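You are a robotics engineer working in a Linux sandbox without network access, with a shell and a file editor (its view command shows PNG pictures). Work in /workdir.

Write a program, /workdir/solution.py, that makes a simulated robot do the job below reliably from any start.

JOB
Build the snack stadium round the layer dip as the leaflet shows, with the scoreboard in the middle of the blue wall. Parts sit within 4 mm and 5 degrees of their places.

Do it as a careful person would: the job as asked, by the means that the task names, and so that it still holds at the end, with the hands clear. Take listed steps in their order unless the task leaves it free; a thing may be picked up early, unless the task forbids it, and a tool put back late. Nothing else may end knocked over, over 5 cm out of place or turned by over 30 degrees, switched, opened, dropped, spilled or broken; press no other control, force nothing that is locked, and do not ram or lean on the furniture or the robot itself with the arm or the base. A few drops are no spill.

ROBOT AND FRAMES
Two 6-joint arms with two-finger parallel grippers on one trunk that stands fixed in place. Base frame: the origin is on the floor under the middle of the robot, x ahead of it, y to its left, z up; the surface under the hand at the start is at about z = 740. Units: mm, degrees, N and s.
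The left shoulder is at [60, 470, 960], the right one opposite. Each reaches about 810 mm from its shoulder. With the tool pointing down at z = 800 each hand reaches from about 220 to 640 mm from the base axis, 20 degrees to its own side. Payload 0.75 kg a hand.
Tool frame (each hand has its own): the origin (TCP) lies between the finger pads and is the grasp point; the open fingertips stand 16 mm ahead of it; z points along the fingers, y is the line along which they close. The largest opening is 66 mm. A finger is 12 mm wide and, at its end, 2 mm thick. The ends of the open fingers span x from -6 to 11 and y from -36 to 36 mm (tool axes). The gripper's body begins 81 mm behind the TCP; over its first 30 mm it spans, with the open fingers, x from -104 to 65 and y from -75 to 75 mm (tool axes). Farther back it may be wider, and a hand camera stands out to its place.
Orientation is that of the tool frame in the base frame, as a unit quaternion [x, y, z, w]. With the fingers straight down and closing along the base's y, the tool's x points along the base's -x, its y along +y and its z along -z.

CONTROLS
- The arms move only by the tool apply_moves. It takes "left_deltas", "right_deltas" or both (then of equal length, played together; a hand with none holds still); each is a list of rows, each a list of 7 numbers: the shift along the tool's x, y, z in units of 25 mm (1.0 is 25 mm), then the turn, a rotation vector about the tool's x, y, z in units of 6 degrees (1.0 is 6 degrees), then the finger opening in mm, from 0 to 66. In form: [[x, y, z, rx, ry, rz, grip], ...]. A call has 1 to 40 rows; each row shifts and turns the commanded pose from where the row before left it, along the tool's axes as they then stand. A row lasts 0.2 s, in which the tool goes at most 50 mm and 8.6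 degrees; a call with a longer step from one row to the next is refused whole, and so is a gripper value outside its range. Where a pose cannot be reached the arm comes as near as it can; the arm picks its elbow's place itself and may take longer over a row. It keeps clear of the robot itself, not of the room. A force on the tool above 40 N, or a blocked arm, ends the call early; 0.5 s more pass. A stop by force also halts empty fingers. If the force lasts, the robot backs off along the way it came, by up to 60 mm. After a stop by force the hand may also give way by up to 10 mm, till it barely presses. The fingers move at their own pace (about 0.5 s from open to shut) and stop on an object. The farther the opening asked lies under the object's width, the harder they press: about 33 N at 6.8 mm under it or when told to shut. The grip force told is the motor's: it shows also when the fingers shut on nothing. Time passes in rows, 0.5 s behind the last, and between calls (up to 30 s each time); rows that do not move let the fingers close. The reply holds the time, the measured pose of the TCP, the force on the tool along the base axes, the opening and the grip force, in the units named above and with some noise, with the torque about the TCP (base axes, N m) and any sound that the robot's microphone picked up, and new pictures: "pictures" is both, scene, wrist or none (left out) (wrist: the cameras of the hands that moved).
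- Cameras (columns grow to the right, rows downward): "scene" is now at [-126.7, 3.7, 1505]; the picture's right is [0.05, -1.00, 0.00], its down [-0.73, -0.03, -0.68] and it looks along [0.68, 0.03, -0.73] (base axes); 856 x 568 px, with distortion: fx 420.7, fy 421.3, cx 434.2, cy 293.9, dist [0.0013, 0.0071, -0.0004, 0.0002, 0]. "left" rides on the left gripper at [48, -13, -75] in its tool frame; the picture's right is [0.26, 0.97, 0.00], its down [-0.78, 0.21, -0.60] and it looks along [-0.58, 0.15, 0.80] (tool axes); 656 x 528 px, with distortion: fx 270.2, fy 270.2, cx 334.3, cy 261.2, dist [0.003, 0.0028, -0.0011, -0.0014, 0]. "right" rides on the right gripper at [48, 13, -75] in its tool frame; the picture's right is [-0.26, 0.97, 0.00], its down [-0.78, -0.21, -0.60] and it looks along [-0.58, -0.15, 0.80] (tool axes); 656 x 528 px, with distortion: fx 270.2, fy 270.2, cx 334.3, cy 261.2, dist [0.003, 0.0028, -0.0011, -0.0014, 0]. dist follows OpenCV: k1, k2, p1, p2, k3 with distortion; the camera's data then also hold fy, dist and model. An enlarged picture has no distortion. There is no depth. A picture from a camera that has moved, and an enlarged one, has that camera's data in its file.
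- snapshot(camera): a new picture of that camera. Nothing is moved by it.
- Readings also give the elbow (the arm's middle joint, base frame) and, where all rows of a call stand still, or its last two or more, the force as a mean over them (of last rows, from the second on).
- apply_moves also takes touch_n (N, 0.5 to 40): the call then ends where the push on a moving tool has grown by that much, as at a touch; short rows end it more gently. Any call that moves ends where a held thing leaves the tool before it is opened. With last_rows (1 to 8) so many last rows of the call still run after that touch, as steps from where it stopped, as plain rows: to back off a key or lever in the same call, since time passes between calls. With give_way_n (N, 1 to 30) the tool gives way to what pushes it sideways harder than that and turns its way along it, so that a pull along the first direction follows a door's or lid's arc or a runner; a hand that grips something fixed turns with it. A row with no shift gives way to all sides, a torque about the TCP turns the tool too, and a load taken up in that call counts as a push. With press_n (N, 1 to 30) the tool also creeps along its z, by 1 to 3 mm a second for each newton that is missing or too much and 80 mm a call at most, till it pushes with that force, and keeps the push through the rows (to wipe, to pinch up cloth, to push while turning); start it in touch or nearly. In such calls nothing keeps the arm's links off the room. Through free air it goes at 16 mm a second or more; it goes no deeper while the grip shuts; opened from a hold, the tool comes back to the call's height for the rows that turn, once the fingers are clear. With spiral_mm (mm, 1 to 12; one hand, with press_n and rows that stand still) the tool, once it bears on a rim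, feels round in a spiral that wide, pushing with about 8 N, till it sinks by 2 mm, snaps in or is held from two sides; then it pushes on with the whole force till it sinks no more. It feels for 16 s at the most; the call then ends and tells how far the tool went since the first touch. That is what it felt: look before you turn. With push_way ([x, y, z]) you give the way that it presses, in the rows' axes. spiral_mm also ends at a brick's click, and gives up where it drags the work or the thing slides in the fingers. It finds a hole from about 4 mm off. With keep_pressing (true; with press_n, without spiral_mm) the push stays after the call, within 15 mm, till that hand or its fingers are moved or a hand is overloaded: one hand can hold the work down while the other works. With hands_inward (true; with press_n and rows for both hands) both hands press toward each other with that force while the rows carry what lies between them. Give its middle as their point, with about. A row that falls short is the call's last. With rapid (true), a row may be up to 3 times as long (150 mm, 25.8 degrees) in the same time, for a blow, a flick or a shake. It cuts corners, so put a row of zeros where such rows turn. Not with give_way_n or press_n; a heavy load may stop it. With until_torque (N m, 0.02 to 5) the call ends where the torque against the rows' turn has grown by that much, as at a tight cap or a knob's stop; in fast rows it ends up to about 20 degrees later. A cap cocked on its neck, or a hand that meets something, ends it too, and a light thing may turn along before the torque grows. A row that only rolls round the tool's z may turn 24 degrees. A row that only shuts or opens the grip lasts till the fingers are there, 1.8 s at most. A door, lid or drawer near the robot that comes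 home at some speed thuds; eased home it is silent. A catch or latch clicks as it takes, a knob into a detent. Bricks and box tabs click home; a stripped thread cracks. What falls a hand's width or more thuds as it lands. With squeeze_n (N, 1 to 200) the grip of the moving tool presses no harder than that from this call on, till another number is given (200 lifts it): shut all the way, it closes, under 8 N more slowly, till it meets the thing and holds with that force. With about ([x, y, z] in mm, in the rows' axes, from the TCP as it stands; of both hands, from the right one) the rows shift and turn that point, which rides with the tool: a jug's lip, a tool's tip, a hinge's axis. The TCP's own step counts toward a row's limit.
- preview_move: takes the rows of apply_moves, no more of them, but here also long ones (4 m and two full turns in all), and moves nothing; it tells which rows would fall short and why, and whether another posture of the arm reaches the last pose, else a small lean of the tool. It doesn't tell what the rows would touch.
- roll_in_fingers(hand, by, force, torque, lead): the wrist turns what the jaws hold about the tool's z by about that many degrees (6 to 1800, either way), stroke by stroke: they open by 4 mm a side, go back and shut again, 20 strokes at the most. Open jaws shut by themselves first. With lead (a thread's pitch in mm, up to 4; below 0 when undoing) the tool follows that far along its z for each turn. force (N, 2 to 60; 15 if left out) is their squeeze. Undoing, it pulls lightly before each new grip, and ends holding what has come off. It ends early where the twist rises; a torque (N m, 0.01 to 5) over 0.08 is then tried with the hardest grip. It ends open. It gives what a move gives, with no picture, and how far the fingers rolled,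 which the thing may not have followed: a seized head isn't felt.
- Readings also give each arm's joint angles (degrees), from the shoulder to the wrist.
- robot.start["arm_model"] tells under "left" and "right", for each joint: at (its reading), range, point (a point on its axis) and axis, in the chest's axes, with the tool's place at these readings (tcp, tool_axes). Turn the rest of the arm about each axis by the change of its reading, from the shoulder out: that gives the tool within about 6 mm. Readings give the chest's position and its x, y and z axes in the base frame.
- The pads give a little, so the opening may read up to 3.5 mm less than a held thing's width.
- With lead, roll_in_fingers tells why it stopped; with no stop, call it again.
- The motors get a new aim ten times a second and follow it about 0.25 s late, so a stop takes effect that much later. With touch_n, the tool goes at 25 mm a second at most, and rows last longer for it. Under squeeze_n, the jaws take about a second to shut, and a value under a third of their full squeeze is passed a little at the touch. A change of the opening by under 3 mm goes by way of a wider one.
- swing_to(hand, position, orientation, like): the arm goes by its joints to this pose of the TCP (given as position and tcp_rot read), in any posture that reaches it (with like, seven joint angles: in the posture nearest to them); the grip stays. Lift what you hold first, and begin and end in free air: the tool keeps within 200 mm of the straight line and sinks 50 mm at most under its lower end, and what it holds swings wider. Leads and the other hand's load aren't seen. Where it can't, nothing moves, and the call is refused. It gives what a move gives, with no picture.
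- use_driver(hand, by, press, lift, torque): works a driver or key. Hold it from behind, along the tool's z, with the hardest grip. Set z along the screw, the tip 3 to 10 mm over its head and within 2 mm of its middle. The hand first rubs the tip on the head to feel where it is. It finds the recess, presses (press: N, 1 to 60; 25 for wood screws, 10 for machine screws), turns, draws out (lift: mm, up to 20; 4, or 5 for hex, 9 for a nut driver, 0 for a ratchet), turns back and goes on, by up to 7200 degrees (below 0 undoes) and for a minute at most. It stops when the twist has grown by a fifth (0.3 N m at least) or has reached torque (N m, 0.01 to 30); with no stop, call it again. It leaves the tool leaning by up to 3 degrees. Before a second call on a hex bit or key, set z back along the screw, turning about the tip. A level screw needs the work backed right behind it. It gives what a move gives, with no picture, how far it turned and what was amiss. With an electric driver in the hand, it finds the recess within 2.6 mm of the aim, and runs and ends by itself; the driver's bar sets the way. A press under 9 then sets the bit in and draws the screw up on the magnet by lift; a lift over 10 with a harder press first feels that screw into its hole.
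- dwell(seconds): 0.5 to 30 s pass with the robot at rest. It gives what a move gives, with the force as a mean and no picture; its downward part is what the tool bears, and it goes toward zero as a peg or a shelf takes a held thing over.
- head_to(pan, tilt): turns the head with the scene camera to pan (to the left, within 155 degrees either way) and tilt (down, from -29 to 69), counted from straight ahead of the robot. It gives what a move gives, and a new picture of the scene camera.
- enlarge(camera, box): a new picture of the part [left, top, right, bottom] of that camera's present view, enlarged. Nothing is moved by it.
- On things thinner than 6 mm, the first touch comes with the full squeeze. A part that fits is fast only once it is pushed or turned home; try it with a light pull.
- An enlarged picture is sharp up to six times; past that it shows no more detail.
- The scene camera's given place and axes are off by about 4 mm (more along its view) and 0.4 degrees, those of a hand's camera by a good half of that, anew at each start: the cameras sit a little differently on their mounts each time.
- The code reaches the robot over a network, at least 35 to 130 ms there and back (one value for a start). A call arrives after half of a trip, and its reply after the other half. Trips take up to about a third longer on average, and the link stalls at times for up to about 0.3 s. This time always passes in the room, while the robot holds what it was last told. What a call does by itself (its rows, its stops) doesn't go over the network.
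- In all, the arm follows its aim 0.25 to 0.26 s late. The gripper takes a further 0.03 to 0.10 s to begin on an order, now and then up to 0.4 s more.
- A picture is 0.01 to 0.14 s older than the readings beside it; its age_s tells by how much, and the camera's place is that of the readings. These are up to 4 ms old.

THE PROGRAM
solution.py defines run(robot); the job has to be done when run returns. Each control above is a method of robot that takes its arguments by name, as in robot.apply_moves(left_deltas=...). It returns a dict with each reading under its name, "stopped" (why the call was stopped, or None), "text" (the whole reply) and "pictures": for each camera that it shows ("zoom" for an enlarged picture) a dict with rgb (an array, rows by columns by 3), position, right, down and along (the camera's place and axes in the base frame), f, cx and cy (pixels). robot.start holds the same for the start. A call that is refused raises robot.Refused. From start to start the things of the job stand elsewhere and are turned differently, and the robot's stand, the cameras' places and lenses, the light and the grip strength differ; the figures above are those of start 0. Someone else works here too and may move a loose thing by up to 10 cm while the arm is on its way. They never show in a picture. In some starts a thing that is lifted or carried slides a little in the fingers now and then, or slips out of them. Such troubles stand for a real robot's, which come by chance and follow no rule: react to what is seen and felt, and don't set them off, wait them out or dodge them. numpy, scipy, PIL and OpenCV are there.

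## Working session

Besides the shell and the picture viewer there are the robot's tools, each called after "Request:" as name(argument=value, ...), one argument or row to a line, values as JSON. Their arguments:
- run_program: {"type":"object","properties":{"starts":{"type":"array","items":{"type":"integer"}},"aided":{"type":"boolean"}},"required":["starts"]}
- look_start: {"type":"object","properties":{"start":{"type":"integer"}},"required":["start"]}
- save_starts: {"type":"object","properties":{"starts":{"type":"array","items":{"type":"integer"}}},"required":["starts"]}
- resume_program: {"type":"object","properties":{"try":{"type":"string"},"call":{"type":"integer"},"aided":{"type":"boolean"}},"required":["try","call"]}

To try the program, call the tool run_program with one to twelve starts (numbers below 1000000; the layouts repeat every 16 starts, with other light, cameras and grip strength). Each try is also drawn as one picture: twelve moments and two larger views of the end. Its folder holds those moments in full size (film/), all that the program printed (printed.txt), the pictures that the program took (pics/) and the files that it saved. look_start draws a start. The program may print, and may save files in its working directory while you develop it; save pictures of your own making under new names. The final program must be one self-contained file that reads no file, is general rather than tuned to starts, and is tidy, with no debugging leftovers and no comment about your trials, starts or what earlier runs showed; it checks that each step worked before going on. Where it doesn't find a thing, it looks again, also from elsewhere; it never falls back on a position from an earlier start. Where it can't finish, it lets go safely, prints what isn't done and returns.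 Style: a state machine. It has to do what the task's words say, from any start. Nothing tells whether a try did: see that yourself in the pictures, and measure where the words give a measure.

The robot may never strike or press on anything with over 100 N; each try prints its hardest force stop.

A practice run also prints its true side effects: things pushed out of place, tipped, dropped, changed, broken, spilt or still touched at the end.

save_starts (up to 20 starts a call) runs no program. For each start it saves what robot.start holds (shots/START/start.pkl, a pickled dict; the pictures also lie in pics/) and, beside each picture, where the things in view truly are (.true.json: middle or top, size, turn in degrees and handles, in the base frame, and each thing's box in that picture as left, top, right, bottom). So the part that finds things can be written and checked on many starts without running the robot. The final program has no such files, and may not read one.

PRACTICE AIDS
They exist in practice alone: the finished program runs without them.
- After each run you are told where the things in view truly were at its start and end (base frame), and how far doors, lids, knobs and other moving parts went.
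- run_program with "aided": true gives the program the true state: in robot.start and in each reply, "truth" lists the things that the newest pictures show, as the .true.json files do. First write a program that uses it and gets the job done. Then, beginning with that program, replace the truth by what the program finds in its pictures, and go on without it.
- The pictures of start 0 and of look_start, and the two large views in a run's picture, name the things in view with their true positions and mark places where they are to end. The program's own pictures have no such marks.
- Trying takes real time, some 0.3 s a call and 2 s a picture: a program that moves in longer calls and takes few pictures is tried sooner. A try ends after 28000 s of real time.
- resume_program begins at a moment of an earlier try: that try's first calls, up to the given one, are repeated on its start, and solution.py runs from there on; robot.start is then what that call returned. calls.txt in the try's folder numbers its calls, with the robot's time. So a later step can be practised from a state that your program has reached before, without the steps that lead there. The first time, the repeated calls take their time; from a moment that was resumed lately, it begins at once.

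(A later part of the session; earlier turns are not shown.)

```bash
cd /workdir; cat src/p8*.py
```

```text
# ---------------------------------------------------------------------------
# The state machine
# ---------------------------------------------------------------------------

BASE_DOUBT = spread((1.5, 1.5, 0), (0, 0, 0.4))
SEATED_DOUBT = spread((0.8, 0.8, 0.3), (0.4, 0.4, 2))
LEFT_DOUBT = spread((1.2, 1.2, 2), (1.5, 1.5, 2))
HOVER = 8.5
DIPS = (6.0, 9.0)
MOST_LAG = 6.0
MOST_SHAKES = 18
MOST_MISSES = 7
MOST_ROUTES = 8
MOST_SETBACKS = 12
MOST_REWORK = 3
SURVEY_PANS = (0, 12, -12)
SEARCH_OFFSETS = 1.2 * np.array([(0, 0), (0, 0), (0, 0), (1, 0), (-1, 0), (0, 1), (0, -1),
                                 (0, 0), (0, 0), (1, 1), (-1, -1), (1, -1), (-1, 1), (0, 0)])

# Where a hand looks for lost parts from: its place, to its own side, and its heading.
SWEEP_VIEWS = [((430, 540, 1030), 0), ((470, 290, 1030), 0), ((450, 60, 1030), -25), ((330, 200, 1030), -60)]

# Views of the base for calibrating an arm: heading, tilt, distance and the aim's offset to the arm's side.
CALIBRATION_VIEWS = [(0, 0, 200, 120), (-60, 15, 190, 90), (60, 20, 190, 90), (0, 35, 220, 0), (-115, -10, 170, 120), (90, 0, 170, 140)]


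class State(Enum):
    SURVEY = auto()
    CALIBRATE = auto()
    CHOOSE = auto()
    APPROACH = auto()
    GRASP = auto()
    DRAG = auto()
    LIFT = auto()
    ROUTE = auto()
    MEET = auto()
    TAKE_OVER = auto()
    CARRY = auto()
    ALIGN = auto()
    PECK = auto()
    PUSH = auto()
    BACK_OFF = auto()
    RELEASE = auto()
    SET_DOWN = auto()
    RECOVER = auto()
    REGAIN = auto()
    SEARCH = auto()
    SWEEP = auto()
    INSPECT = auto()
    GIVE_UP = auto()
    DONE = auto()


TAKING = (State.APPROACH, State.GRASP, State.DRAG, State.LIFT, State.MEET, State.TAKE_OVER)
PUTTING = (State.CARRY, State.ALIGN, State.PECK, State.PUSH, State.BACK_OFF, State.RELEASE, State.SET_DOWN)


class Builder:
    """Each state is a method of its name that returns the next state."""

    def __init__(self, robot):
        self.robot = robot
        self.world = World(robot)
        self.foreman = Foreman(self.world)
        self.errand = None
        self.setbacks = self.rework = 0

    def run(self, state=State.SURVEY):
        while state is not State.DONE:
            try:
                state = getattr(self, state.name.lower())()
            except (Setback, self.robot.Refused, ValueError, ArithmeticError) as setback:
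                print(f"{state.name}: {setback}")
                state = self.after_setback(state)

    def after_setback(self, state):
        if state in TAKING:
            self.part.bad_takes.append(self.move)
        if state in PUTTING:
            self.part.bad_puts.append(self.move)
        self.setbacks += 1
        if self.setbacks < MOST_SETBACKS:
            return State.RECOVER
        return State.DONE if state is State.GIVE_UP else State.GIVE_UP

    # What the states share

    @property
    def part(self):
        return self.errand.part

    @property
    def move(self):
        return self.errand.move

    @property
    def arm(self):
        return self.errand.move.arm

    def travel(self, arm, tool):
        arm.assume(arm.errors)
        Pilot(self.world, arm).go(tool)

    def park(self, arm):
        if max(gap_between(arm.world, arm.parked)) > 30:
            self.travel(arm, arm.parked)
        if not arm.synced:
            arm.sync(arm.q)

    def observe(self, arms, doubts, focus):
        """Correct some parts, the first of which must show, from these hands' cameras and the head's."""
        pictures = [self.world.hand_picture(arm) for arm in arms] + [self.world.scene_picture(focus)]
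        self.world.confirm(pictures, {**doubts, **{arm: HAND_DOUBT for arm in arms}})
        return pictures[-1]

    def observe_target(self, focus):
        """Look at the part that a hand is about to take, and aim the move at it."""
        part = self.part
        if part.on in self.world.arms:
            picture = self.observe(self.world.arms, {part: part.hold_doubt()}, focus)
        else:
            picture = self.observe([self.arm], {part: STANDING_DOUBT}, focus)
        self.move.place = part.world
        return picture

    def observe_hold(self):
        self.observe([self.part.on], {self.part: self.part.hold_doubt()}, self.part.corners)

    def observe_seat(self, close=False):
        """Look at the part together with what it goes into; closely, if its foot is small."""
        world, part, seat = self.world, self.part, self.errand.seat
        doubts = {part: part.hold_doubt() if part.on is self.arm else LEFT_DOUBT}
        if seat.depth:
            doubts.update({world.base: BASE_DOUBT, **{host.part: SEATED_DOUBT for host in seat.hosts}})
        pictures = [world.hand_picture(self.arm),
                    world.scene_picture(np.vstack([part.corners, carry(self.goal, part.shape.corners)]))]
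        if close and seat.depth and np.abs(part.sole).max() < 20:
            mouth = corners_of(box(20, 20, (seat.rim - 10, seat.rim + 30)))
            pictures.append(world.close_up(pictures[0], carry(self.goal, mouth)))
        world.confirm(pictures, {**doubts, self.arm: HAND_DOUBT})

    @property
    def goal(self):
        return self.errand.seat.goal(self.world.base) @ self.errand.turn

    @property
    def aim(self):
        """The goal, moved a little when the part keeps missing its socket."""
        return self.goal @ upright(*self.errand.offset)

    @property
    def aiming(self):
        return Aiming(self.part, self.errand.seat, self.aim)

    @property
    def heights(self):
        """How high the corners of the part's foot are over their places."""
        return carry(inverse(self.goal) @ self.part.world, self.part.sole)[:, 2]

    @property
    def slope(self):
        """How much higher the part's foot is at the end that its x points to."""
        return self.heights @ (-0.5, -0.5, 0.5, 0.5)

    @property
    def lean(self):
        return lean_of(inverse(self.goal) @ self.part.world)

    @property
    def drift(self):
        """How far the part has shifted or turned in the fingers since its way was planned."""
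        return max(gap_between(inverse(self.errand.hold), inverse(self.part.place)))

    @property
    def laden(self):
        return self.errand is not None and self.part.on in self.world.arms

    def tool_at(self, height):
        return shifted(self.aim, Z * height) @ inverse(self.part.place)

    def let_go(self, move):
        """Stop pressing, open the fingers and back out."""
        arm = move.arm
        arm.load = 0.0
        arm.relax()
        arm.set_grip(move.opening)
        near, far = (shifted(arm.world, move.way * distance) for distance in WAY_OUT[-2:])
        arm.line(arm.eased(near, 10), arm.eased(far, 30))

    # Getting ready

    def survey(self):
        world = self.world
        for arm in world.arms:
            arm.sync(arm.angles_for(arm.parked))
        world.aim_head(SURVEY_PANS[self.setbacks % len(SURVEY_PANS)])
        finder = Finder(world.panorama())
        world.find_base(finder)
        if world.base.place is None:
            raise Setback("the base is not to be seen")
        world.level_head(finder.picture)
        world.find_lost(finder)
        return State.CALIBRATE

    def calibrate(self):
        """Find out where one arm's hand and camera truly are, from looks at the base."""
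        world, base = self.world, self.world.base
        arm = next(arm for arm in world.arms if not arm.calibrated)
        bearing = np.arctan2(*(carry(base.world, -60 * arm.side * X) - arm.linkage.shoulder)[1::-1]) / DEG
        views, before = [], base.place
        for heading, tilt, distance, offset in CALIBRATION_VIEWS:
            turn = tool_turn(bearing + heading * arm.side, tilt)
            place = carry(base.world, (-offset * arm.side, -20, BASE_TOP)) - turn @ unit(Z - 0.2 * X) * distance
            place[2] = max(place[2], world.headroom + 20) + 10 * (self.setbacks % 3)
            self.travel(arm, arm.eased(pose(place, turn)))
            views += world.locate_camera(arm)
        self.park(arm)
        self.observe([], {base: BASE_DOUBT}, base.corners)
        if max(gap_between(before, base.place)) > 2:
            raise Setback("the base has been moved")
        if len(views) < 4:
            raise Setback(f"the {arm.hand} camera does not show the base well")
        arm.calibrate(views)
        return self.resume(bool(world.lost))

    def resume(self, sweep=False):
        if self.laden:
            return State.ROUTE
        if not all(arm.calibrated for arm in self.world.arms):
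            return State.CALIBRATE
        return State.SWEEP if sweep else State.CHOOSE

    def choose(self):
        seat, self.errand = self.world.next_seat, None
        if seat is None:
            return State.INSPECT
        self.errand = self.foreman.next_errand(seat)
        if self.errand is None:
            raise Setback(f"no {seat.kind.name} can be brought to its place")
        return State.APPROACH

    # Taking a part

    def approach(self):
        """Bring the open hand to where it sees the part, and check that nothing has been moved."""
        world, arm, part, planned = self.world, self.arm, self.part, self.move.place
        if part.on not in world.arms:
            self.park(world.other(arm))
        hover = self.move.backed(WAY_OUT[-1])
        self.travel(arm, arm.eased(shifted(hover, Z * max(0.0, TABLE + 115 - hover[2, 3]))))
        arm.set_grip(self.move.opening)
        if part.on in world.arms:
            self.observe_target(part.corners)
            return State.GRASP
        picture = self.observe_target(carry(pose(self.move.tool[:3, 3]), corners_of(box(90, 130, (-30, 30)))))
        near = [other for other in world.known if other is not part and other.kind.loose and other.on is None]
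        for other in world.recheck(picture, near):
            raise Setback(f"the {other.name} has been moved")
        if max(gap_between(planned, part.world)) > 10:
            return State.CHOOSE
        return State.GRASP

    def grasp(self):
        world, arm, part, move = self.world, self.arm, self.part, self.move
        distances = np.arange(15.0, WAY_OUT[-1] + 1, 5)
        clear = Solids(solids_of([part])).gap(finger_boxes(0), move.backed(distances[:, None])) > 4
        distance = distances[np.argmax(clear) if clear.any() else -1]
        arm.line(*(arm.eased(move.backed(step), 30) for step in (max(distance, WAY_OUT[-2]), distance)))
        self.observe_target(part.corners)
        things = Solids(world.things() + world.other(arm).solids())
        if things.gap(hand_boxes(move.opening, arm.side), move.backed(WAY_OUT[:, None])).min() < -0.5:
            raise Setback(f"there is no room to grasp the {part.name}")
        arm.settle(arm.eased(move.backed(distance), 30), 1.5, 2)
        arm.line(move.tool, speed=0.15)
        arm.settle(move.tool, 1.5, 2)
        arm.settle(move.tool, 3.0, 2)
        if gap_between(arm.world, move.tool)[0] > 5:
            raise Setback(f"the fingers do not get round the {part.name}")
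        arm.set_grip(0.0)
        square = move.grasp.squared or move.grasp
        if not square.width - 6 < arm.width < move.grasp.width + 4:
            raise Setback(f"the fingers have not closed on the {part.name}")
        self.errand.held = square if arm.width < square.width + 1 else move.grasp
        if self.errand.end is not None:
            return State.DRAG
        return State.TAKE_OVER if part.on in world.arms else State.LIFT

    def drag(self):
        world, arm, part, end = self.world, self.arm, self.part, self.errand.end
        riders, hold = world.riders(part), inverse(arm.world) @ part.world
        for rider in riders:
            rider.move_to(part)
        part.shifts += 1
        try:
            arm.line(end @ inverse(hold), speed=0.1, learn=False)
        finally:
            part.place = standing(arm.world @ hold)
            for rider in riders:
                rider.move_to(None)
        self.let_go(self.move)
        self.foreman.reserved = []
        self.park(arm)
        picture = world.scene_picture(np.vstack([other.corners for other in (part, *riders)]))
        world.confirm([picture], {part: spread((4, 4, 0), (0, 0, 2))})
        world.recheck(picture, riders)
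        return State.CHOOSE

    def lift(self):
        arm, part = self.arm, self.part
        held = self.errand.held
        part.take(arm, held, inverse(arm.world) @ part.world if held is self.move.grasp else inverse(held.tool))
        arm.load = part.kind.mass
        arm.line(arm.eased(shifted(arm.world, Z * part.rise), 10), speed=0.15)
        self.observe_hold()
        return State.ROUTE

    def route(self):
        """Decide, from how the part now sits in the hand, whether to put it down or to pass it on."""
        world, errand, part = self.world, self.errand, self.part
        arm, errand.hold = part.on, part.place
        errand.routes += 1
        if errand.routes % MOST_ROUTES == 0:
            raise Setback(f"the {part.name} keeps shifting in the fingers")
        off = max(gap_between(part.grasp.tool, inverse(part.place)))
        actual = replace(part.grasp, tool=inverse(part.place), guiding=part.grasp.guiding + (off / 8) ** 2)
        grasps = [actual] * bool(off > 4) + [part.grasp] * bool(off < 10)
        if off > 12:
            errand.passes = 2
        move, planner = Move(), errand.planner
        for passes, held in itertools.product(range(max(errand.passes, 0), errand.passes + 1 if part.kind.pinches else 3), grasps):
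            if planner and not move.arm:
                move = planner.onward(arm, held, planner.rate_puts(arm, [held])[0], passes)
        for held in grasps:
            if not move.arm and not part.kind.foot:
                move, errand.planner = self.foreman.spare_move(part, arm, held), None
                errand.seat = move.arm and Seat("spare place", part.kind, inverse(world.base.world) @ move.place, 0, (0, 0))
        if not move.arm:
            raise Setback(f"there is no way on for the {part.name}")
        errand.move = move
        if move.arm is not arm:
            errand.passes -= 1
            return State.MEET
        errand.turn = inverse(errand.seat.goal(world.base)) @ move.place
        return State.CARRY

    def meet(self):
        self.park(self.arm)
        self.travel(self.part.on, self.move.place @ inverse(self.part.place))
        self.observe_hold()
        self.move.place = self.part.world
        return State.APPROACH

    def take_over(self):
        arm, part, giver = self.arm, self.part, self.part.on
        opening = min(part.grasp.width + 2 * PLAYS[0], WIDEST)
        part.take(arm, self.errand.held, inverse(arm.world) @ part.world)
        self.let_go(Move(arm=giver, opening=opening, way=-giver.world[:3, 2]))
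        arm.load = part.kind.mass
        self.park(giver)
        self.observe_hold()
        return State.ROUTE

    # Seating a part

    def carry(self):
        arm, height = self.arm, self.errand.seat.depth + LIFT
        self.park(self.world.other(arm))
        self.travel(arm, Pilot(self.world, arm).over(self.tool_at(height)))
        self.observe_seat()
        if self.drift > 4:
            return State.ROUTE
        Pilot(self.world, arm).sink(self.tool_at(height))
        self.observe_seat(close=True)
        return State.ALIGN if self.errand.seat.depth else State.SET_DOWN

    def align(self):
        """Hover just over the socket, till a look shows the part lined up with it."""
        for _ in range(3):
            if self.drift > 8:
                return State.ROUTE
            self.hover()
            self.observe_seat(close=True)
            if self.aiming.miss < 0.8:
                return State.PECK
        self.hover()
        return State.PECK

    def hover(self):
        arm, seat = self.arm, self.errand.seat
        for count in range(MOST_SHAKES):
            aiming, low = self.aiming, self.heights.min()
            if aiming.far and count % 6 < 2:
                over = arm.nodded(arm.reach(self.tool_at(seat.rim)), self.goal[:3, 3], seat.funnel + HOVER)
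                arm.swing([over], 0.1)
            elif abs(low - seat.depth - HOVER - 1) > 4.5:
                arm.nod(self.goal[:3, 3], seat.depth + HOVER - low)
            elif aiming.miss > 0.55 + 0.025 * count:
                arm.shake(aiming.correction())
            else:
                return

    def peck(self):
        """Dip the foot into the socket, and see whether it has gone in or stands on the rim."""
        arm, rim = self.arm, self.errand.seat.rim
        self.errand.slope = self.slope
        for dip in DIPS:
            arm.nod(self.goal[:3, 3], rim - dip - self.heights.max(), learn=False)
            self.observe_seat(close=True)
            if self.heights.max() < rim - 2 and self.lean < 4:
                return State.PUSH
            if self.heights.max() > rim - 1:
                break
        return State.BACK_OFF

    def push(self):
        """Let the part down step by step, as long as it follows and stays upright."""
        arm, rim, start = self.arm, self.errand.seat.rim, self.heights.mean()
        for height in [*np.linspace(start, -2, int(max(start, 0) / 22) + 2)[1:], -6]:
            arm.line(self.tool_at(height), speed=0.15, learn=False)
            self.observe_seat(close=True)
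            if height < 0 and self.heights.max() < min(rim - 6, 8):
                return State.RELEASE
            if self.lean > 4 or self.heights.mean() > max(height, 0) + MOST_LAG + 6 * (height < 0):
                break
        return State.BACK_OFF

    def back_off(self):
        """Lift the part off again. An end that has caught on the rim tells which way to aim; else try each way in turn."""
        arm, errand, seat = self.arm, self.errand, self.errand.seat
        errand.misses += 1
        tipped = self.slope - errand.slope
        if abs(tipped) > 3:
            errand.lesson = np.clip(errand.lesson - 0.8 * np.sign(tipped), -2, 2)
        errand.offset = (errand.lesson, 0) + SEARCH_OFFSETS[errand.misses % len(SEARCH_OFFSETS)] * seat.play * (abs(tipped) <= 3)
        if self.heights.min() < seat.rim - 8:
            arm.line(shifted(arm.world, Z * (seat.rim - self.heights.min())), speed=0.15, learn=False)
        arm.nod(self.goal[:3, 3], np.clip(seat.depth + HOVER - self.heights.min(), 0, 30), learn=False)
        if errand.misses % MOST_MISSES == 0:
            raise Setback(f"the {self.part.name} does not go into its place")
        self.observe_seat(close=True)
        return State.ALIGN

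    def release(self):
        world, part, seat = self.world, self.part, self.errand.seat
        part.on, part.place = world.base, inverse(world.base.world) @ self.goal
        part.rise = seat.depth + LIFT
        self.let_go(self.move)
        self.observe_seat()
        if not world.sits(part, seat):
            raise Setback(f"the {part.name} does not sit in its place")
        seat.part, self.setbacks = part, 0
        print(f"{seat.name}: placed")
        return State.CHOOSE

    def set_down(self):
        """Stand the part on a spare place of the table."""
        arm, part = self.arm, self.part
        arm.settle(self.tool_at(LIFT / 2), 1.5, 1)
        for beyond in (2, 5):
            if self.heights.min() > 0.7:
                arm.line(self.tool_at(-beyond), speed=0.1, learn=False)
        part.on, part.place = None, standing(part.world)
        part.shifts += 1
        part.rise = FREE_RISE
        self.let_go(self.move)
        self.observe([arm], {part: STANDING_DOUBT}, part.corners)
        return State.CHOOSE

    # When things go wrong, and at the end

    def recover(self):
        self.clear_hands()
        if self.laden:
            return State.REGAIN
        self.errand = None
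        return State.SURVEY if self.world.base.place is None else State.SEARCH

    def clear_hands(self):
        """Note a part that has slipped out, park the empty hands, and raise a laden one."""
        world, move = self.world, self.move if self.errand else Move()
        if self.laden and self.part.slipped:
            self.part.on.load = 0.0
            world.forget(self.part)
        empty = [arm for arm in world.arms if not world.cargo(arm) and max(gap_between(arm.world, arm.parked)) > 30]
        for arm in empty:
            self.let_go(move if arm is move.arm else Move(arm=arm, opening=arm.grip, way=-arm.world[:3, 2]))
        for arm in empty:
            self.park(arm)
        if self.laden:
            Pilot(world, self.part.on).rise()

    def regain(self):
        """Take the held part to the side, see anew how it sits in the hand, and plan afresh."""
        world, errand, part, arm = self.world, self.errand, self.part, self.part.on
        world.find_hold(part)
        pilot = Pilot(world, arm)
        aside = pose((390, 450 * arm.side, 1060), tool_turn((20 * (self.setbacks % 3) - 30) * arm.side, 20))
        self.travel(arm, pilot.over(arm.eased(pilot.levelled(aside))))
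        if not arm.synced:
            arm.sync(arm.q)
        if not world.find_hold(part):
            raise Setback(f"the {part.name} does not show in the {arm.hand} hand")
        if errand.planner:
            errand.planner, errand.passes = Planner(world, errand.seat, world.obstacles([part]), part), 2
        return State.SEARCH

    def search(self):
        """Check where everything is, and look for what is lost."""
        world = self.world
        for arm in world.arms:
            if not world.cargo(arm):
                self.park(arm)
        before = world.base.place
        world.take_stock(Finder(world.panorama()))
        if max(gap_between(before, world.base.place)) > 5:
            world.base.shifts, self.foreman = 0, Foreman(world)
        return self.resume(bool(world.lost))

    def sweep(self):
        """Look for lost parts from elsewhere, with the hands' cameras."""
        world = self.world
        for arm in world.arms:
            for (x, y, z), heading in SWEEP_VIEWS:
                if world.lost:
                    self.travel(arm, arm.eased(pose((x, y * arm.side, z), tool_turn(heading * arm.side, 40))))
                    world.find_lost(Finder(world.hand_picture(arm)))
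            self.park(arm)
        return State.CHOOSE

    def inspect(self):
        """Look the stadium over, and seat again what has left its place and carries nothing."""
        world = self.world
        for arm in world.arms:
            self.park(arm)
        seated = [seat.part for seat in world.seats]
        picture = world.scene_picture(np.vstack([part.corners for part in (world.base, *seated)]))
        world.confirm([picture], {world.base: BASE_DOUBT})
        gone = world.recheck(picture, seated)
        doubtful = [seat for seat in world.seats if seat.part in gone or not world.sits(seat.part, seat, 1.35)]
        hosts = [host for seat in world.seats for host in seat.hosts]
        for seat in doubtful:
            print(f"The {seat.name} seems to be out of place.")
            if seat not in hosts and self.rework < MOST_REWORK:
                seat.part = None
        if world.next_seat:
            self.rework += 1
            return State.SEARCH
        print("The stadium is built.")
        return State.DONE

    def give_up(self):
        print("Not done:", ", ".join(seat.name for seat in self.world.seats if seat.part is None))
        self.clear_hands()
        if self.laden:
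            self.lay_down()
        return State.DONE

    def lay_down(self):
        """Leave the held part on a bare spot of the table, whichever way up it is."""
        world, part, arm = self.world, self.part, self.part.on
        pilot = Pilot(world, arm)
        shifts = SPARE_SPOTS - part.corners.mean(0) * (1, 1, 0) + Z * (TABLE + 2 - pilot.lowest(arm.world))
        tools = shifted(arm.world, shifts)
        room = np.min([pilot.things.gap(boxes, tools @ place) for boxes, place in pilot.bodies], axis=0)
        tool = tools[np.argmin(arm.strain(tools) + closeness(room / 2) + 20 * ~world.bare(SPARE_SPOTS, 30))]
        self.travel(arm, shifted(tool, Z * LIFT))
        arm.line(tool, speed=0.1)
        part.move_to(None)
        self.let_go(Move(arm=arm, opening=min(part.grasp.width + 2 * PLAYS[0], WIDEST), way=Z))
        self.park(arm)


def run(robot):
    Builder(robot).run()
```

```bash
cd /workdir; cat src/p5_arm.py src/p5b*.py src/p7d*.py
```

```text
# ---------------------------------------------------------------------------
# An arm: its calibration, its friction and its moves
# ---------------------------------------------------------------------------

# Expected sizes of the joints' offsets, their sag for each N m, the camera's slip on its mount,
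# the shift and tilt of the arm's stand, and the errors in the two long links.
ERROR_SIZES = np.r_[np.array([1, 1, 1.5, 2, 2, 3]) * DEG, np.array([0, 0.1, 0.2, 0.4, 0.4, 0]) * DEG,
                    np.full(3, 1.5), np.full(3, 0.25 * DEG), (7.0, 7.0, 4.0), np.array([0.6, 0.6, 0]) * DEG,
                    np.full(2, 1.5)]
ROW_LIMIT = (49.0, 8.4)
FINEST_STEP = np.array([0.015, 0.015, 0.02, 0.04, 0.04, 0.08]) * DEG

# For each joint: its friction, and its sag for each N m of the arm's own weight and of a load.
FRICTION = np.array([0.15, 0.21, 0.33, 0.15, 0.15, 0.17]) * DEG
OWN_SAG = np.array([0, 0.155, 0.09, 0.7, 0.8, 0]) * DEG
LOAD_SAG = np.array([0, 0.4, 0.4, 2.7, 3.0, 0]) * DEG

# A dying oscillation, its size for each joint, and how widely the joint's rest after it scatters.
SHAKE = (-1, -1, 0.7, 0.7, -0.4, 0.2, 0, 0)
SHAKE_SIZE = np.array([0.4, 0, 0.6, 0.9, 0.9, 0.9]) * DEG
SCATTER = np.array([0.10, 0, 0.20, 0.11, 0.11, 0.16]) * DEG
SHOULDER = 1


class Setback(Exception):
    """A step did not work out."""


class Arm:
    def __init__(self, robot, hand):
        self.robot, self.hand = robot, hand
        self.side = 1 if hand == "left" else -1
        self.linkage = Linkage(robot.start, hand)
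        first = Picture(robot.start["pictures"][hand])
        self.white = first.white
        self.mount = inverse(self.linkage.home) @ first.told
        self.assume(np.zeros(len(ERROR_SIZES)))
        self.grip = 66.0
        self.load, self.emptied = 0.0, False
        self.note(robot.start)
        self.aim, self.synced = self.q.copy(), False
        self.parked = pose((330, 640 * self.side, 1100), tool_turn(0))
        self.learned, self.way = np.zeros((2, 6)), np.zeros(6)

    def note(self, reply):
        self.reply = reply
        self.q = self.linkage.read(reply, self.hand)
        self.width = reply[self.hand + "_gripper_width"]
        self.emptied |= "left the tool" in (reply.get("stopped") or "")

    def note_camera(self, told):
        """The joints may have crept on since the last reading."""
        self.q = self.linkage.refined(self.q, 0.2 * DEG, told @ inverse(self.mount))

    def torques(self, q, load):
        """The pull of gravity on each joint, in N m."""
        tool, points, axes = self.linkage.links(q)
        masses = ((0.4 * points[1] + 0.6 * points[2], 0.8, 2), (0.5 * (points[2] + points[3]), 0.85, 3),
                  (points[3] + 80 * tool[:3, 2], 0.85, 6), (tool[:3, 3], load, 6))
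        result = np.zeros(6)
        for place, mass, count in masses:
            lever = place - points[:count]
            result[:count] += (lever[:, 0] * axes[:count, 1] - lever[:, 1] * axes[:count, 0]) * mass * 9.81e-3
        return result

    def assume(self, errors):
        self.errors = errors
        self.eye = nudged(self.mount, errors[12:18])
        shoulder = pose(self.linkage.shoulder)
        self.stand = nudged(shoulder, errors[18:24]) @ inverse(shoulder)
        self.model = copy.copy(self.linkage)
        self.model.upper += errors[24]
        self.model.fore += errors[25]

    @property
    def calibrated(self):
        return self.errors.any()

    def bend(self, q):
        return self.errors[:6] + self.errors[6:12] * self.torques(q, self.load)

    def pose_at(self, q):
        """Where the tool truly is when the motors read q."""
        return self.stand @ self.model.forward(q + self.bend(q))

    def angles_for(self, tool):
        q = self.model.solve(inverse(self.stand) @ tool)
        return q - self.bend(q - self.errors[:6])

    def reach(self, tool):
        """The angles for a pose, drawn in a little if it lies just out of reach; NaN if it lies farther out."""
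        inward = unit(self.linkage.shoulder - carry(tool, -self.linkage.hand * Z))
        for distance in np.arange(0, 20, 0.5):
            q = self.angles_for(shifted(tool, inward * distance))
            if self.crook(q) > 8:
                return q
        return np.full(6, np.nan)

    def crook(self, q):
        """How far the elbow is from straight, in degrees."""
        return (q[..., 2] + self.linkage.kink) / DEG - 90

    @property
    def world(self):
        return self.pose_at(self.q)

    def link_solids(self, q):
        """The forearm and the upper arm, each as a box and its pose."""
        _, joints, axes = self.model.links(q + self.errors[:6])
        solids = []
        for a, b, half in ((joints[3], joints[2], 34), (joints[2], joints[1], 70)):
            along = unit(b - a)
            frame = pose(a, np.column_stack([np.cross(axes[1], along), axes[1], along]))
            solids.append((box(half, 45, (-25, np.linalg.norm(b - a) + 30))[None], self.stand @ frame))
        return solids

    def solids(self):
        return [(hand_boxes(self.width, self.side), self.world), *self.link_solids(self.q)]

    def finger_pieces(self):
        return [carry(self.world, piece) for piece in finger_pieces(self.width)]

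    def pieces(self):
        """Convex pieces of the fingers, the hand and the two long links, in the world."""
        solids = [(body_boxes(self.side), self.world), *self.link_solids(self.q)]
        return self.finger_pieces() + [carry(place, corners_of(block)) for boxes, place in solids for block in boxes]

    def strain(self, tools):
        """How awkward poses are for the arm: 0 for easy ones, infinite for those it cannot take."""
        q = self.model.solve(inverse(self.stand) @ tools) - self.errors[:6]
        crook, q = self.crook(q), q / DEG
        wrist = tools[..., :2, 3] - self.linkage.hand * tools[..., :2, 2] - self.linkage.shoulder[:2]
        needs = np.array([(45 - crook) / 28, (35 - q[..., 4]) / 23, (q[..., 4] - 108) / 14, (np.abs(q[..., 3]) - 80) / 55,
                          (np.abs(q[..., 5]) - 145) / 24, (230 - np.linalg.norm(wrist, axis=-1)) / 70,
                          (np.abs(q[..., 1] + 17) - 76) / 10])
        return np.where((needs < 1).all(0), 4 * (np.maximum(needs, 0) ** 3).sum(0), np.inf)

    def eased(self, tool, most=200.0):
        """The pose drawn in, or pushed out, as far as the arm needs."""
        if self.strain(tool) < 2.5:
            return tool
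        inward = unit((self.linkage.shoulder - tool[:3, 3]) * (1, 1, 0))
        steps = np.linspace(-most, most, 81)
        options = shifted(tool, np.outer(steps, inward))
        return options[np.argmin(np.clip(self.strain(options), 2.5, 1e3) + np.abs(steps) / 10)]

    def calibrate(self, views):
        """Fit the arm's errors to views: (angles, the camera's pose as seen, its covariance)."""
        slack = np.diag(np.r_[np.full(3, 0.15), np.full(3, 0.04 * DEG)] ** 2)
        weights = [np.linalg.inv(np.linalg.cholesky(0.1 * covariance + slack)) for _, _, covariance in views]

        def misses(values):
            self.assume(values * ERROR_SIZES)
            return np.concatenate([weight @ twist_between(self.pose_at(q) @ self.eye, camera)
                                   for (q, camera, _), weight in zip(views, weights)] + [values])

        values = least_squares(misses, np.zeros(len(ERROR_SIZES)), max_nfev=8).x
        return np.linalg.norm(misses(values)[:6 * len(views)].reshape(-1, 6), axis=1)

    def band(self, q):
        """How far the aim must lie below and above each joint for it to move."""
        own, pull = self.torques(q, 0), self.torques(q, self.load)
        half = FRICTION + 0.07 * DEG * np.abs(pull) * (np.arange(6) == SHOULDER)
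        middle = -own * OWN_SAG - (pull - own) * LOAD_SAG
        return np.array([middle - half, middle + half]) + self.learned

    def sync(self, q):
        """Swing to these angles, which also makes the robot's aim known."""
        tool = self.linkage.forward(q)
        like = np.insert(q * self.linkage.sign / DEG, 2, 0.0)
        self.note(self.robot.swing_to(hand=self.hand, position=tool[:3, 3].tolist(), like=like.tolist(),
                                      orientation=Rotation.from_matrix(tool[:3, :3]).as_quat().tolist()))
        self.aim, self.synced, self.way = q.copy(), True, np.zeros(6)

    def rows(self, aims):
        rows, last = [], self.aim
        for aim in aims:
            count = 1
            while True:
                tools = [self.linkage.forward(q) for q in np.linspace(last, aim, count + 1)]
                if all((np.array(gap_between(a, b)) < ROW_LIMIT).all() for a, b in zip(tools, tools[1:])):
                    break
                count += 1
            rows += [row_between(a, b, self.grip) for a, b in zip(tools, tools[1:])]
            last = aim
        return rows

    def send(self, aims):
        """Play aims for the joints; after an early stop the robot's aim is only roughly known."""
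        rows = self.rows(aims)
        while rows:
            part, rows = rows[:40], rows[40:]
            self.note(self.robot.apply_moves(**{self.hand + "_deltas": part}, pictures="none"))
            if self.reply["stopped"]:
                self.aim, self.synced = self.q.copy(), False
                raise Setback(f"the {self.hand} arm stopped: {self.reply['stopped']}")
        self.aim = aims[-1].copy()

        self.grip = opening
        self.send([self.aim] * 2)

    def relax(self):
        """Stop pressing, without moving."""
        band = self.band(self.q)
        self.send([self.q + np.clip(self.aim - self.q, *(band + band.mean(0)) / 2)])
        self.way = np.zeros(6)

    def follow(self, path, learn=True):
        """Go through joint angles, with the aim leading each joint by its friction."""
        last, lead, run, aims = self.q, self.aim - self.q, np.zeros(6), []
        for q in path:
            low, high = self.band(q)
            step = (q - last) * (np.abs(q - last) > FINEST_STEP)
            last, run = last + step, np.where(run * step < 0, step, run + step)
            lead = np.where(run > 0, high, np.where(run < 0, low, lead))
            aims.append(last + lead)
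        self.send(aims)
        self.way = np.where(run == 0, self.way, np.sign(run))
        if learn:
            short = np.clip(last - self.q, -0.7 * DEG, 0.7 * DEG) * (np.abs(run) > 0.5 * DEG)
            self.learn(np.where([run < 0, run > 0], 0.6, 0.3) * short)

    def learn(self, change):
        self.learned = np.clip(self.learned + change, -1.2 * DEG, 1.2 * DEG)

    def shake(self, change):
        """Turn some joints by less than their friction allows, and leave none on the verge of slipping."""
        moved, target = change != 0, self.q + change
        rest = np.where(moved, target + self.band(target).mean(0), self.aim - 0.7 * FRICTION * self.way)
        self.send([rest + moved * SHAKE_SIZE * swing for swing in SHAKE])
        self.way = np.zeros(6)
        self.learn(0.5 * moved * (target - self.q))

    def nodded(self, q, point, rise):
        """The angles after the shoulder alone has raised a point in the hand."""
        return q + np.eye(6)[SHOULDER] * rise / self.linkage.jacobian(q, point)[2, SHOULDER]

    def nod(self, point, rise, learn=True):
        self.follow([self.nodded(self.q, point, rise * share) for share in (0.5, 1)], learn)

    def paced(self, corners, speed=1.0):
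        """Rows along a line through joint angles that start and end gently."""
        corners = np.array([self.q, *corners])
        if not np.isfinite(corners).all():
            raise Setback(f"the {self.hand} arm cannot reach that far")
        fine = np.concatenate([np.linspace(a, b, 8, endpoint=False) for a, b in zip(corners, corners[1:])]
                              + [corners[-1:]])
        tools = [self.linkage.forward(q) for q in fine]
        steps = [(np.array(gap_between(a, b)) / ROW_LIMIT).max() / 0.85 for a, b in zip(tools, tools[1:])]
        run = np.r_[0, np.cumsum(steps)] + 1e-9 * np.arange(len(fine))
        marks = [run[-1]]
        while marks[-1] > 0:
            marks.append(marks[-1] - min(speed, 0.03 + 1.2 * (run[-1] - marks[-1]), 0.25 + 0.5 * marks[-1]))
        return np.column_stack([np.interp(marks[-2::-1] + marks[:1], run, joint) for joint in fine.T])

    def swing(self, corners, speed=1.0, learn=True):
        self.follow(self.paced(corners, speed), learn)

    def line(self, *tools, speed=0.3, learn=True):
        """Go through poses in straight lines."""
        path = []
        for start, end in zip((self.world, *tools), tools):
            twist = twist_between(start, end)
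            count = int(np.linalg.norm(twist[:3]) / 15) + 1
            path += [self.reach(nudged(start, twist * k / count)) for k in range(1, count + 1)]
        self.swing(path, speed, learn)

    def settle(self, tool, tolerance, tries=3):
        """Correct in free air till the tool is within a tolerance, in mm and degrees."""
        for _ in range(tries):
            if max(gap_between(self.world, tool)) > tolerance:
                self.line(tool, speed=0.2)


# ---------------------------------------------------------------------------
# The kit: kinds of parts, how to hold them, and the seats that the leaflet shows
# ---------------------------------------------------------------------------

@dataclass(eq=False)
class Grasp:
    """The tool's pose on a part, and how poorly it holds the part and guides it into a seat.

    A pinch is a skew grasp that should turn a standing part till it is held by the squared one.
    A part that is held by a rod may spin about it by some degrees."""
    tool: np.ndarray
    width: float
    holding: float
    guiding: float
    squared: object = None
    spin: float = 0.0

    def allowed(self, place):
        """The nearest pose of the part in the hand that flat pads allow."""
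        nominal, (x, _, z) = inverse(self.tool), carry(place, self.tool[:3, 3])
        pitch = np.arctan2(place[0, 2], place[2, 2]) - np.arctan2(nominal[0, 2], nominal[2, 2])
        flat = pose((x, 0, z), rotation(Y * pitch)) @ nominal
        rod = pose(self.tool[:3, 3])
        return flat @ rod @ upright(yaw=yaw_of(inverse(flat) @ place) * bool(self.spin)) @ inverse(rod)


@dataclass(eq=False)
class Kind:
    name: str
    shape: Shape
    period: float
    count: int = 1
    grasps: list = field(default_factory=list)
    pinches: list = field(default_factory=list)
    foot: float = 0.0
    mass: float = 0.03
    level: bool = False
    loose: bool = True
    lying: list = field(default_factory=list)
    beside: list = field(default_factory=list)

    def add_grasps(self, spots, headings, tilts, width, best_tilt=25.0, spin=0.0):
        """Spots are a point, its cost for holding and its cost for guiding."""
        own = Solids([(self.shape.solid, np.eye(4))])
        for (point, holding, guiding), heading, tilt in itertools.product(spots, headings, tilts):
            tool = pose(point, tool_turn(heading, tilt))
            if own.gap(finger_boxes(width + 3), tool)[0] > 1 and own.gap(body_boxes(), tool)[0] > 5:
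                blind = max(0.0, best_tilt - 10 - tilt) / 10
                self.grasps.append(Grasp(tool, width, holding + (tilt / 70) ** 2,
                                         guiding + blind + ((tilt - best_tilt) / 35) ** 2, spin=spin))
        return self

    def add_pinches(self, spots, skews, width):
        """Pinches with the fingertips, for parts that stand too far off to be grasped squarely.

        Spots are a point for the fingertips and the heading of a square grasp."""
        body = np.stack(np.meshgrid(*(np.linspace(low, high, 15) for low, high in self.shape.bounds.T)), -1).reshape(-1, 3)
        between = finger_boxes(0)[:len(FINGER_CUTS) - 1] + [(-2, -99, 0), (2, 99, 2)]
        for (point, heading), skew, tilt, spin in itertools.product(spots, skews, range(15, 70, 10), (0, 180)):
            square, skewed = (pose(point, tool_turn(heading + turn, tilt)) @ upright(z=-14, yaw=spin) for turn in (0, skew))
            points = carry(inverse(skewed), body)
            across = points[inside(between, points), 1]
            if np.ptp(across) < WIDEST - 14:
                skewed = skewed @ pose(Y * (across.min() + across.max()) / 2)
                self.pinches.append(Grasp(skewed, 4 * np.ceil(np.ptp(across) / 4), 3 + (skew / 20) ** 2, 0, Grasp(square, width, 2, 2)))
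        return self


@dataclass(eq=False)
class Seat:
    """A place on the base or on other seats' parts, with the depth of its socket and the play along x and y.

    The top of the socket may be a funnel that is wider than the rest."""
    name: str
    kind: Kind
    place: np.ndarray
    depth: float
    play: tuple
    hosts: tuple = ()
    funnel: float = 0.0
    part: object = None

    @property
    def rim(self):
        return self.depth - self.funnel

    def goal(self, base):
        """Where the part belongs, given how the base and the hosts stand."""
        goal = base.world @ self.place
        if not self.hosts or any(host.part is None for host in self.hosts):
            return goal
        level = self.place[2, 3] + self.rim
        tops = [carry(inverse(goal) @ host.part.world, Z * (level - host.place[2, 3])) for host in self.hosts]
        x, y, _ = np.mean(tops, 0)
        if len(tops) == 2:
            dx, dy, _ = tops[1] - tops[0]
            return goal @ upright(x, y, 0, np.arctan(dy / dx) / DEG)
        if self.funnel:
            return goal @ upright(x, y)
        return goal @ upright(0, y, 0, wrapped(yaw_of(inverse(goal) @ self.hosts[0].part.world), 180))


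def make_kinds():
    flat, tilts, steep = (0, 180), range(-40, 61, 10), range(-60, 81, 10)
    kinds = [Kind("base", base_shape(), 180, loose=False).add_grasps(
        [((x, -125, 31), 0, 0) for x in (-60, 0, 60)], flat, tilts, 34)]
    kinds.append(Kind("leaflet", leaflet_shape(), 360, loose=False))
    kinds.append(Kind("holder", holder_shape(), 180, loose=False).add_grasps(
        [((x, 0, 25), 0, 0) for x in (-125, -50, 32, 90, 125)], flat, tilts, 32))
    kinds.append(Kind("dip dish", dish_shape(), 180, mass=0.3, level=True).add_grasps(
        [((s * 72.5, 0, 57), 0, 0) for s in (-1, 1)], (90, 270), tilts, 5, 10))
    for colour, half, filling in (("red", 95, None), ("blue", 95, None), ("black", 50, "green"), ("white", 50, "orange")):
        spots = [((x, 0, z), (x / 35) ** 2 + cost, 0) for x in np.arange(-60, 61, 15) if abs(x) < half - 18
                 for z, cost in ((33, 0), (39, 0.7), (43, 2))]
        kinds.append(Kind(colour + " tray", tray_shape(colour, half, filling), 180, mass=half / 800, level=True)
                     .add_grasps(spots, flat, tilts, 46, 10))
    kinds.append(Kind("corner post", post_shape(), 90, 4).add_grasps(
        [((0, 0, 36), 0, 0.3), ((0, 0, 46), 0, 0), ((0, 0, 60), 0.2, 0.8), ((0, 0, 74), 0.4, 2)], range(0, 360, 90), steep, 26)
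        .add_pinches([(carry(upright(yaw=turn), (8, 0, 70)), turn) for turn in range(0, 360, 90)], range(-40, 41, 10), 26))
    kinds.append(Kind("goal post", goal_shape(), 180, 2, foot=5)
                 .add_grasps([((0, 0, 72), 0, 0), ((0, 0, 52), 0.8, 0.3)], (90, 270), steep, 8, spin=3)
                 .add_grasps([((0, s * 25, 82), 0.8, 2) for s in (-1, 1)], (90, 270), steep, 6)
                 .add_grasps([((0, s * 28.2, 107), 2, np.inf) for s in (-1, 1)], (90, 270), steep, 6, spin=5))
    kinds.append(Kind("pennant", pennant_shape(), 360, 2, foot=4)
                 .add_grasps([((0, 0, 34), 0.3, 5), ((0, 0, 46), 0, 0.3), ((0, 0, 55), 0, 0)],
                             range(0, 360, 30), range(-40, 111, 10), 5, spin=4)
                 .add_grasps([((0, 0, 86), 0, 2)], flat, steep, 5, spin=3))
    for colour, half, count in (("white", 112, 2), ("blue", 155, 1), ("red", 155, 1)):
        spots = [((x, 0, z), (x / 75) ** 2 + cost, (x / 45) ** 2) for x in np.arange(-120, 121, 20) if abs(x) < half - 20
                 for z, cost in ((50, 0), (58, 1))]
        kinds.append(Kind(colour + " wall", wall_shape(colour, half), 180, count, foot=6, mass=half / 2000)
                     .add_grasps(spots, flat, tilts, 6, 10))
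    kinds.append(Kind("scoreboard", board_shape(), 180).add_grasps(
        [((x, 0, z), (x / 35) ** 2 + cost, (x / 35) ** 2) for x in range(-42, 43, 14) for z, cost in ((36, 0), (47, 0.5))],
        flat, range(-40, 76, 5), 18)
        .add_pinches([((-s * 23, 0, 38), 90 - 90 * s) for s in (-1, 1)], range(-60, 61, 10), 18))
    kinds = {kind.name: kind for kind in kinds}
    for name, sockets in (("goal post", (-98, -2)), ("pennant", (65, 115))):
        kinds[name].beside = [("holder", upright(yaw=turn) @ upright(x, 0, kinds[name].foot, -90))
                              for x in sockets for turn in (0, 180)]
    for colour in ("white", "blue", "red"):
        kinds[colour + " wall"].beside = [("wall", upright(y=y)) for y in (-72, -36, 36, 72)]
    return kinds


def make_seats(kinds):
    """The seats in the leaflet's order; the base's x points to the right and its y away."""
    def seat(name, kind, x, y, z=FLOOR, yaw=0.0, depth=BASE_TOP - FLOOR, play=(1.3, 1.3), hosts=(), funnel=0.0):
        return Seat(name, kinds[kind], upright(x, y, z, yaw), depth, play, hosts, funnel)

    sides, ends = {-1: "left", 1: "right"}, {1: "far", -1: "near"}
    seats = [seat("dip dish", "dip dish", 0, 0),
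             seat("blue tray", "blue tray", 0, SIDE_TRAY_AT), seat("red tray", "red tray", 0, -SIDE_TRAY_AT),
             seat("white tray", "white tray", -END_TRAY_AT, 0, yaw=90),
             seat("black tray", "black tray", END_TRAY_AT, 0, yaw=90)]
    seats += [seat(f"{side} goal post", "goal post", s * GOAL_AT, 0, play=(0.7, 0.7)) for s, side in sides.items()]
    posts = {(s, t): seat(f"{end} {side} corner post", "corner post", s * POST_AT[0], t * POST_AT[1], play=(0.7, 0.7))
             for t, end in ends.items() for s, side in sides.items()}
    slot = dict(z=BASE_TOP, depth=FLOOR + 84 - BASE_TOP, play=(0.9, 1.8), funnel=5.0)
    walls = [seat(f"{colour} wall", f"{colour} wall", 0, t * POST_AT[1], hosts=(posts[-1, t], posts[1, t]), **slot)
             for t, colour in ((1, "blue"), (-1, "red"))]
    walls += [seat(f"{side} white wall", "white wall", s * POST_AT[0], 0, yaw=90, hosts=(posts[s, -1], posts[s, 1]), **slot)
              for s, side in sides.items()]
    board = seat("scoreboard", "scoreboard", 0, POST_AT[1], BASE_TOP + 64.5 - 14, depth=14, play=(3.0, 1.0), hosts=(walls[0],))
    pennants = [seat(f"{side} pennant", "pennant", s * POST_AT[0], POST_AT[1], FLOOR + 79 - 20, 90 + 90 * s, 25, (0.5, 0.5),
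                     (posts[s, 1],), 5.0) for s, side in sides.items()]
    return [*seats, *posts.values(), *walls, board, *pennants]


# ---------------------------------------------------------------------------
# Aiming a held part at its socket
# ---------------------------------------------------------------------------

TRIMMING_JOINTS = [list(joints) for count in (1, 2, 3) for joints in itertools.combinations((0, 2, 3, 4, 5), count)]
DICE = np.random.default_rng(0).normal(size=(300, 6))


class Aiming:
    """Where a part's foot would cross the rim if the shoulder alone let it down, in parts of the socket's play."""

    def __init__(self, part, seat, aim):
        arm, foot, small = part.on, part.sole, 1e-3

        def placed(q):
            return inverse(aim) @ arm.pose_at(q) @ part.place

        q, nod = arm.q, np.eye(6)[SHOULDER] * small
        q = q + nod * (seat.rim - placed(q)[2, 3]) / (placed(q + nod) - placed(q))[2, 3]
        offsets = carry(placed(q), foot) - foot
        slopes = np.array([carry(placed(q + step), foot) - foot - offsets for step in np.eye(6) * small]) / small
        arc = slopes[SHOULDER] / slopes[SHOULDER, :, 2:]
        crossing = (offsets - arc * (offsets[:, 2:] - seat.rim))[:, :2]
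        self.misses = (crossing / seat.play).ravel()
        self.slopes = ((slopes - arc * slopes[..., 2:])[..., :2] / seat.play).reshape(6, -1)
        self.miss = np.abs(self.misses).max()
        self.far = np.abs(crossing).max() > 3.5 or lean_of(placed(q)) > 1.3 or abs(yaw_of(placed(q))) > 1.8

    def correction(self):
        """The change of a few joints that is most likely to line the part up, given how they scatter."""
        options = []
        for joints in TRIMMING_JOINTS:
            slopes, change = self.slopes[joints], np.zeros(6)
            change[joints] = np.linalg.solve(slopes @ slopes.T + np.eye(len(joints)) * (0.5 / DEG) ** 2, -slopes @ self.misses)
            outcomes = self.misses + (change + DICE * SCATTER * np.where(change, 1, 0.6)) @ self.slopes
            options.append((np.mean(1 / (1 + (np.abs(outcomes).max(1) / 0.6) ** 6)), change))
        return max(options, key=lambda option: option[0])[1]
```

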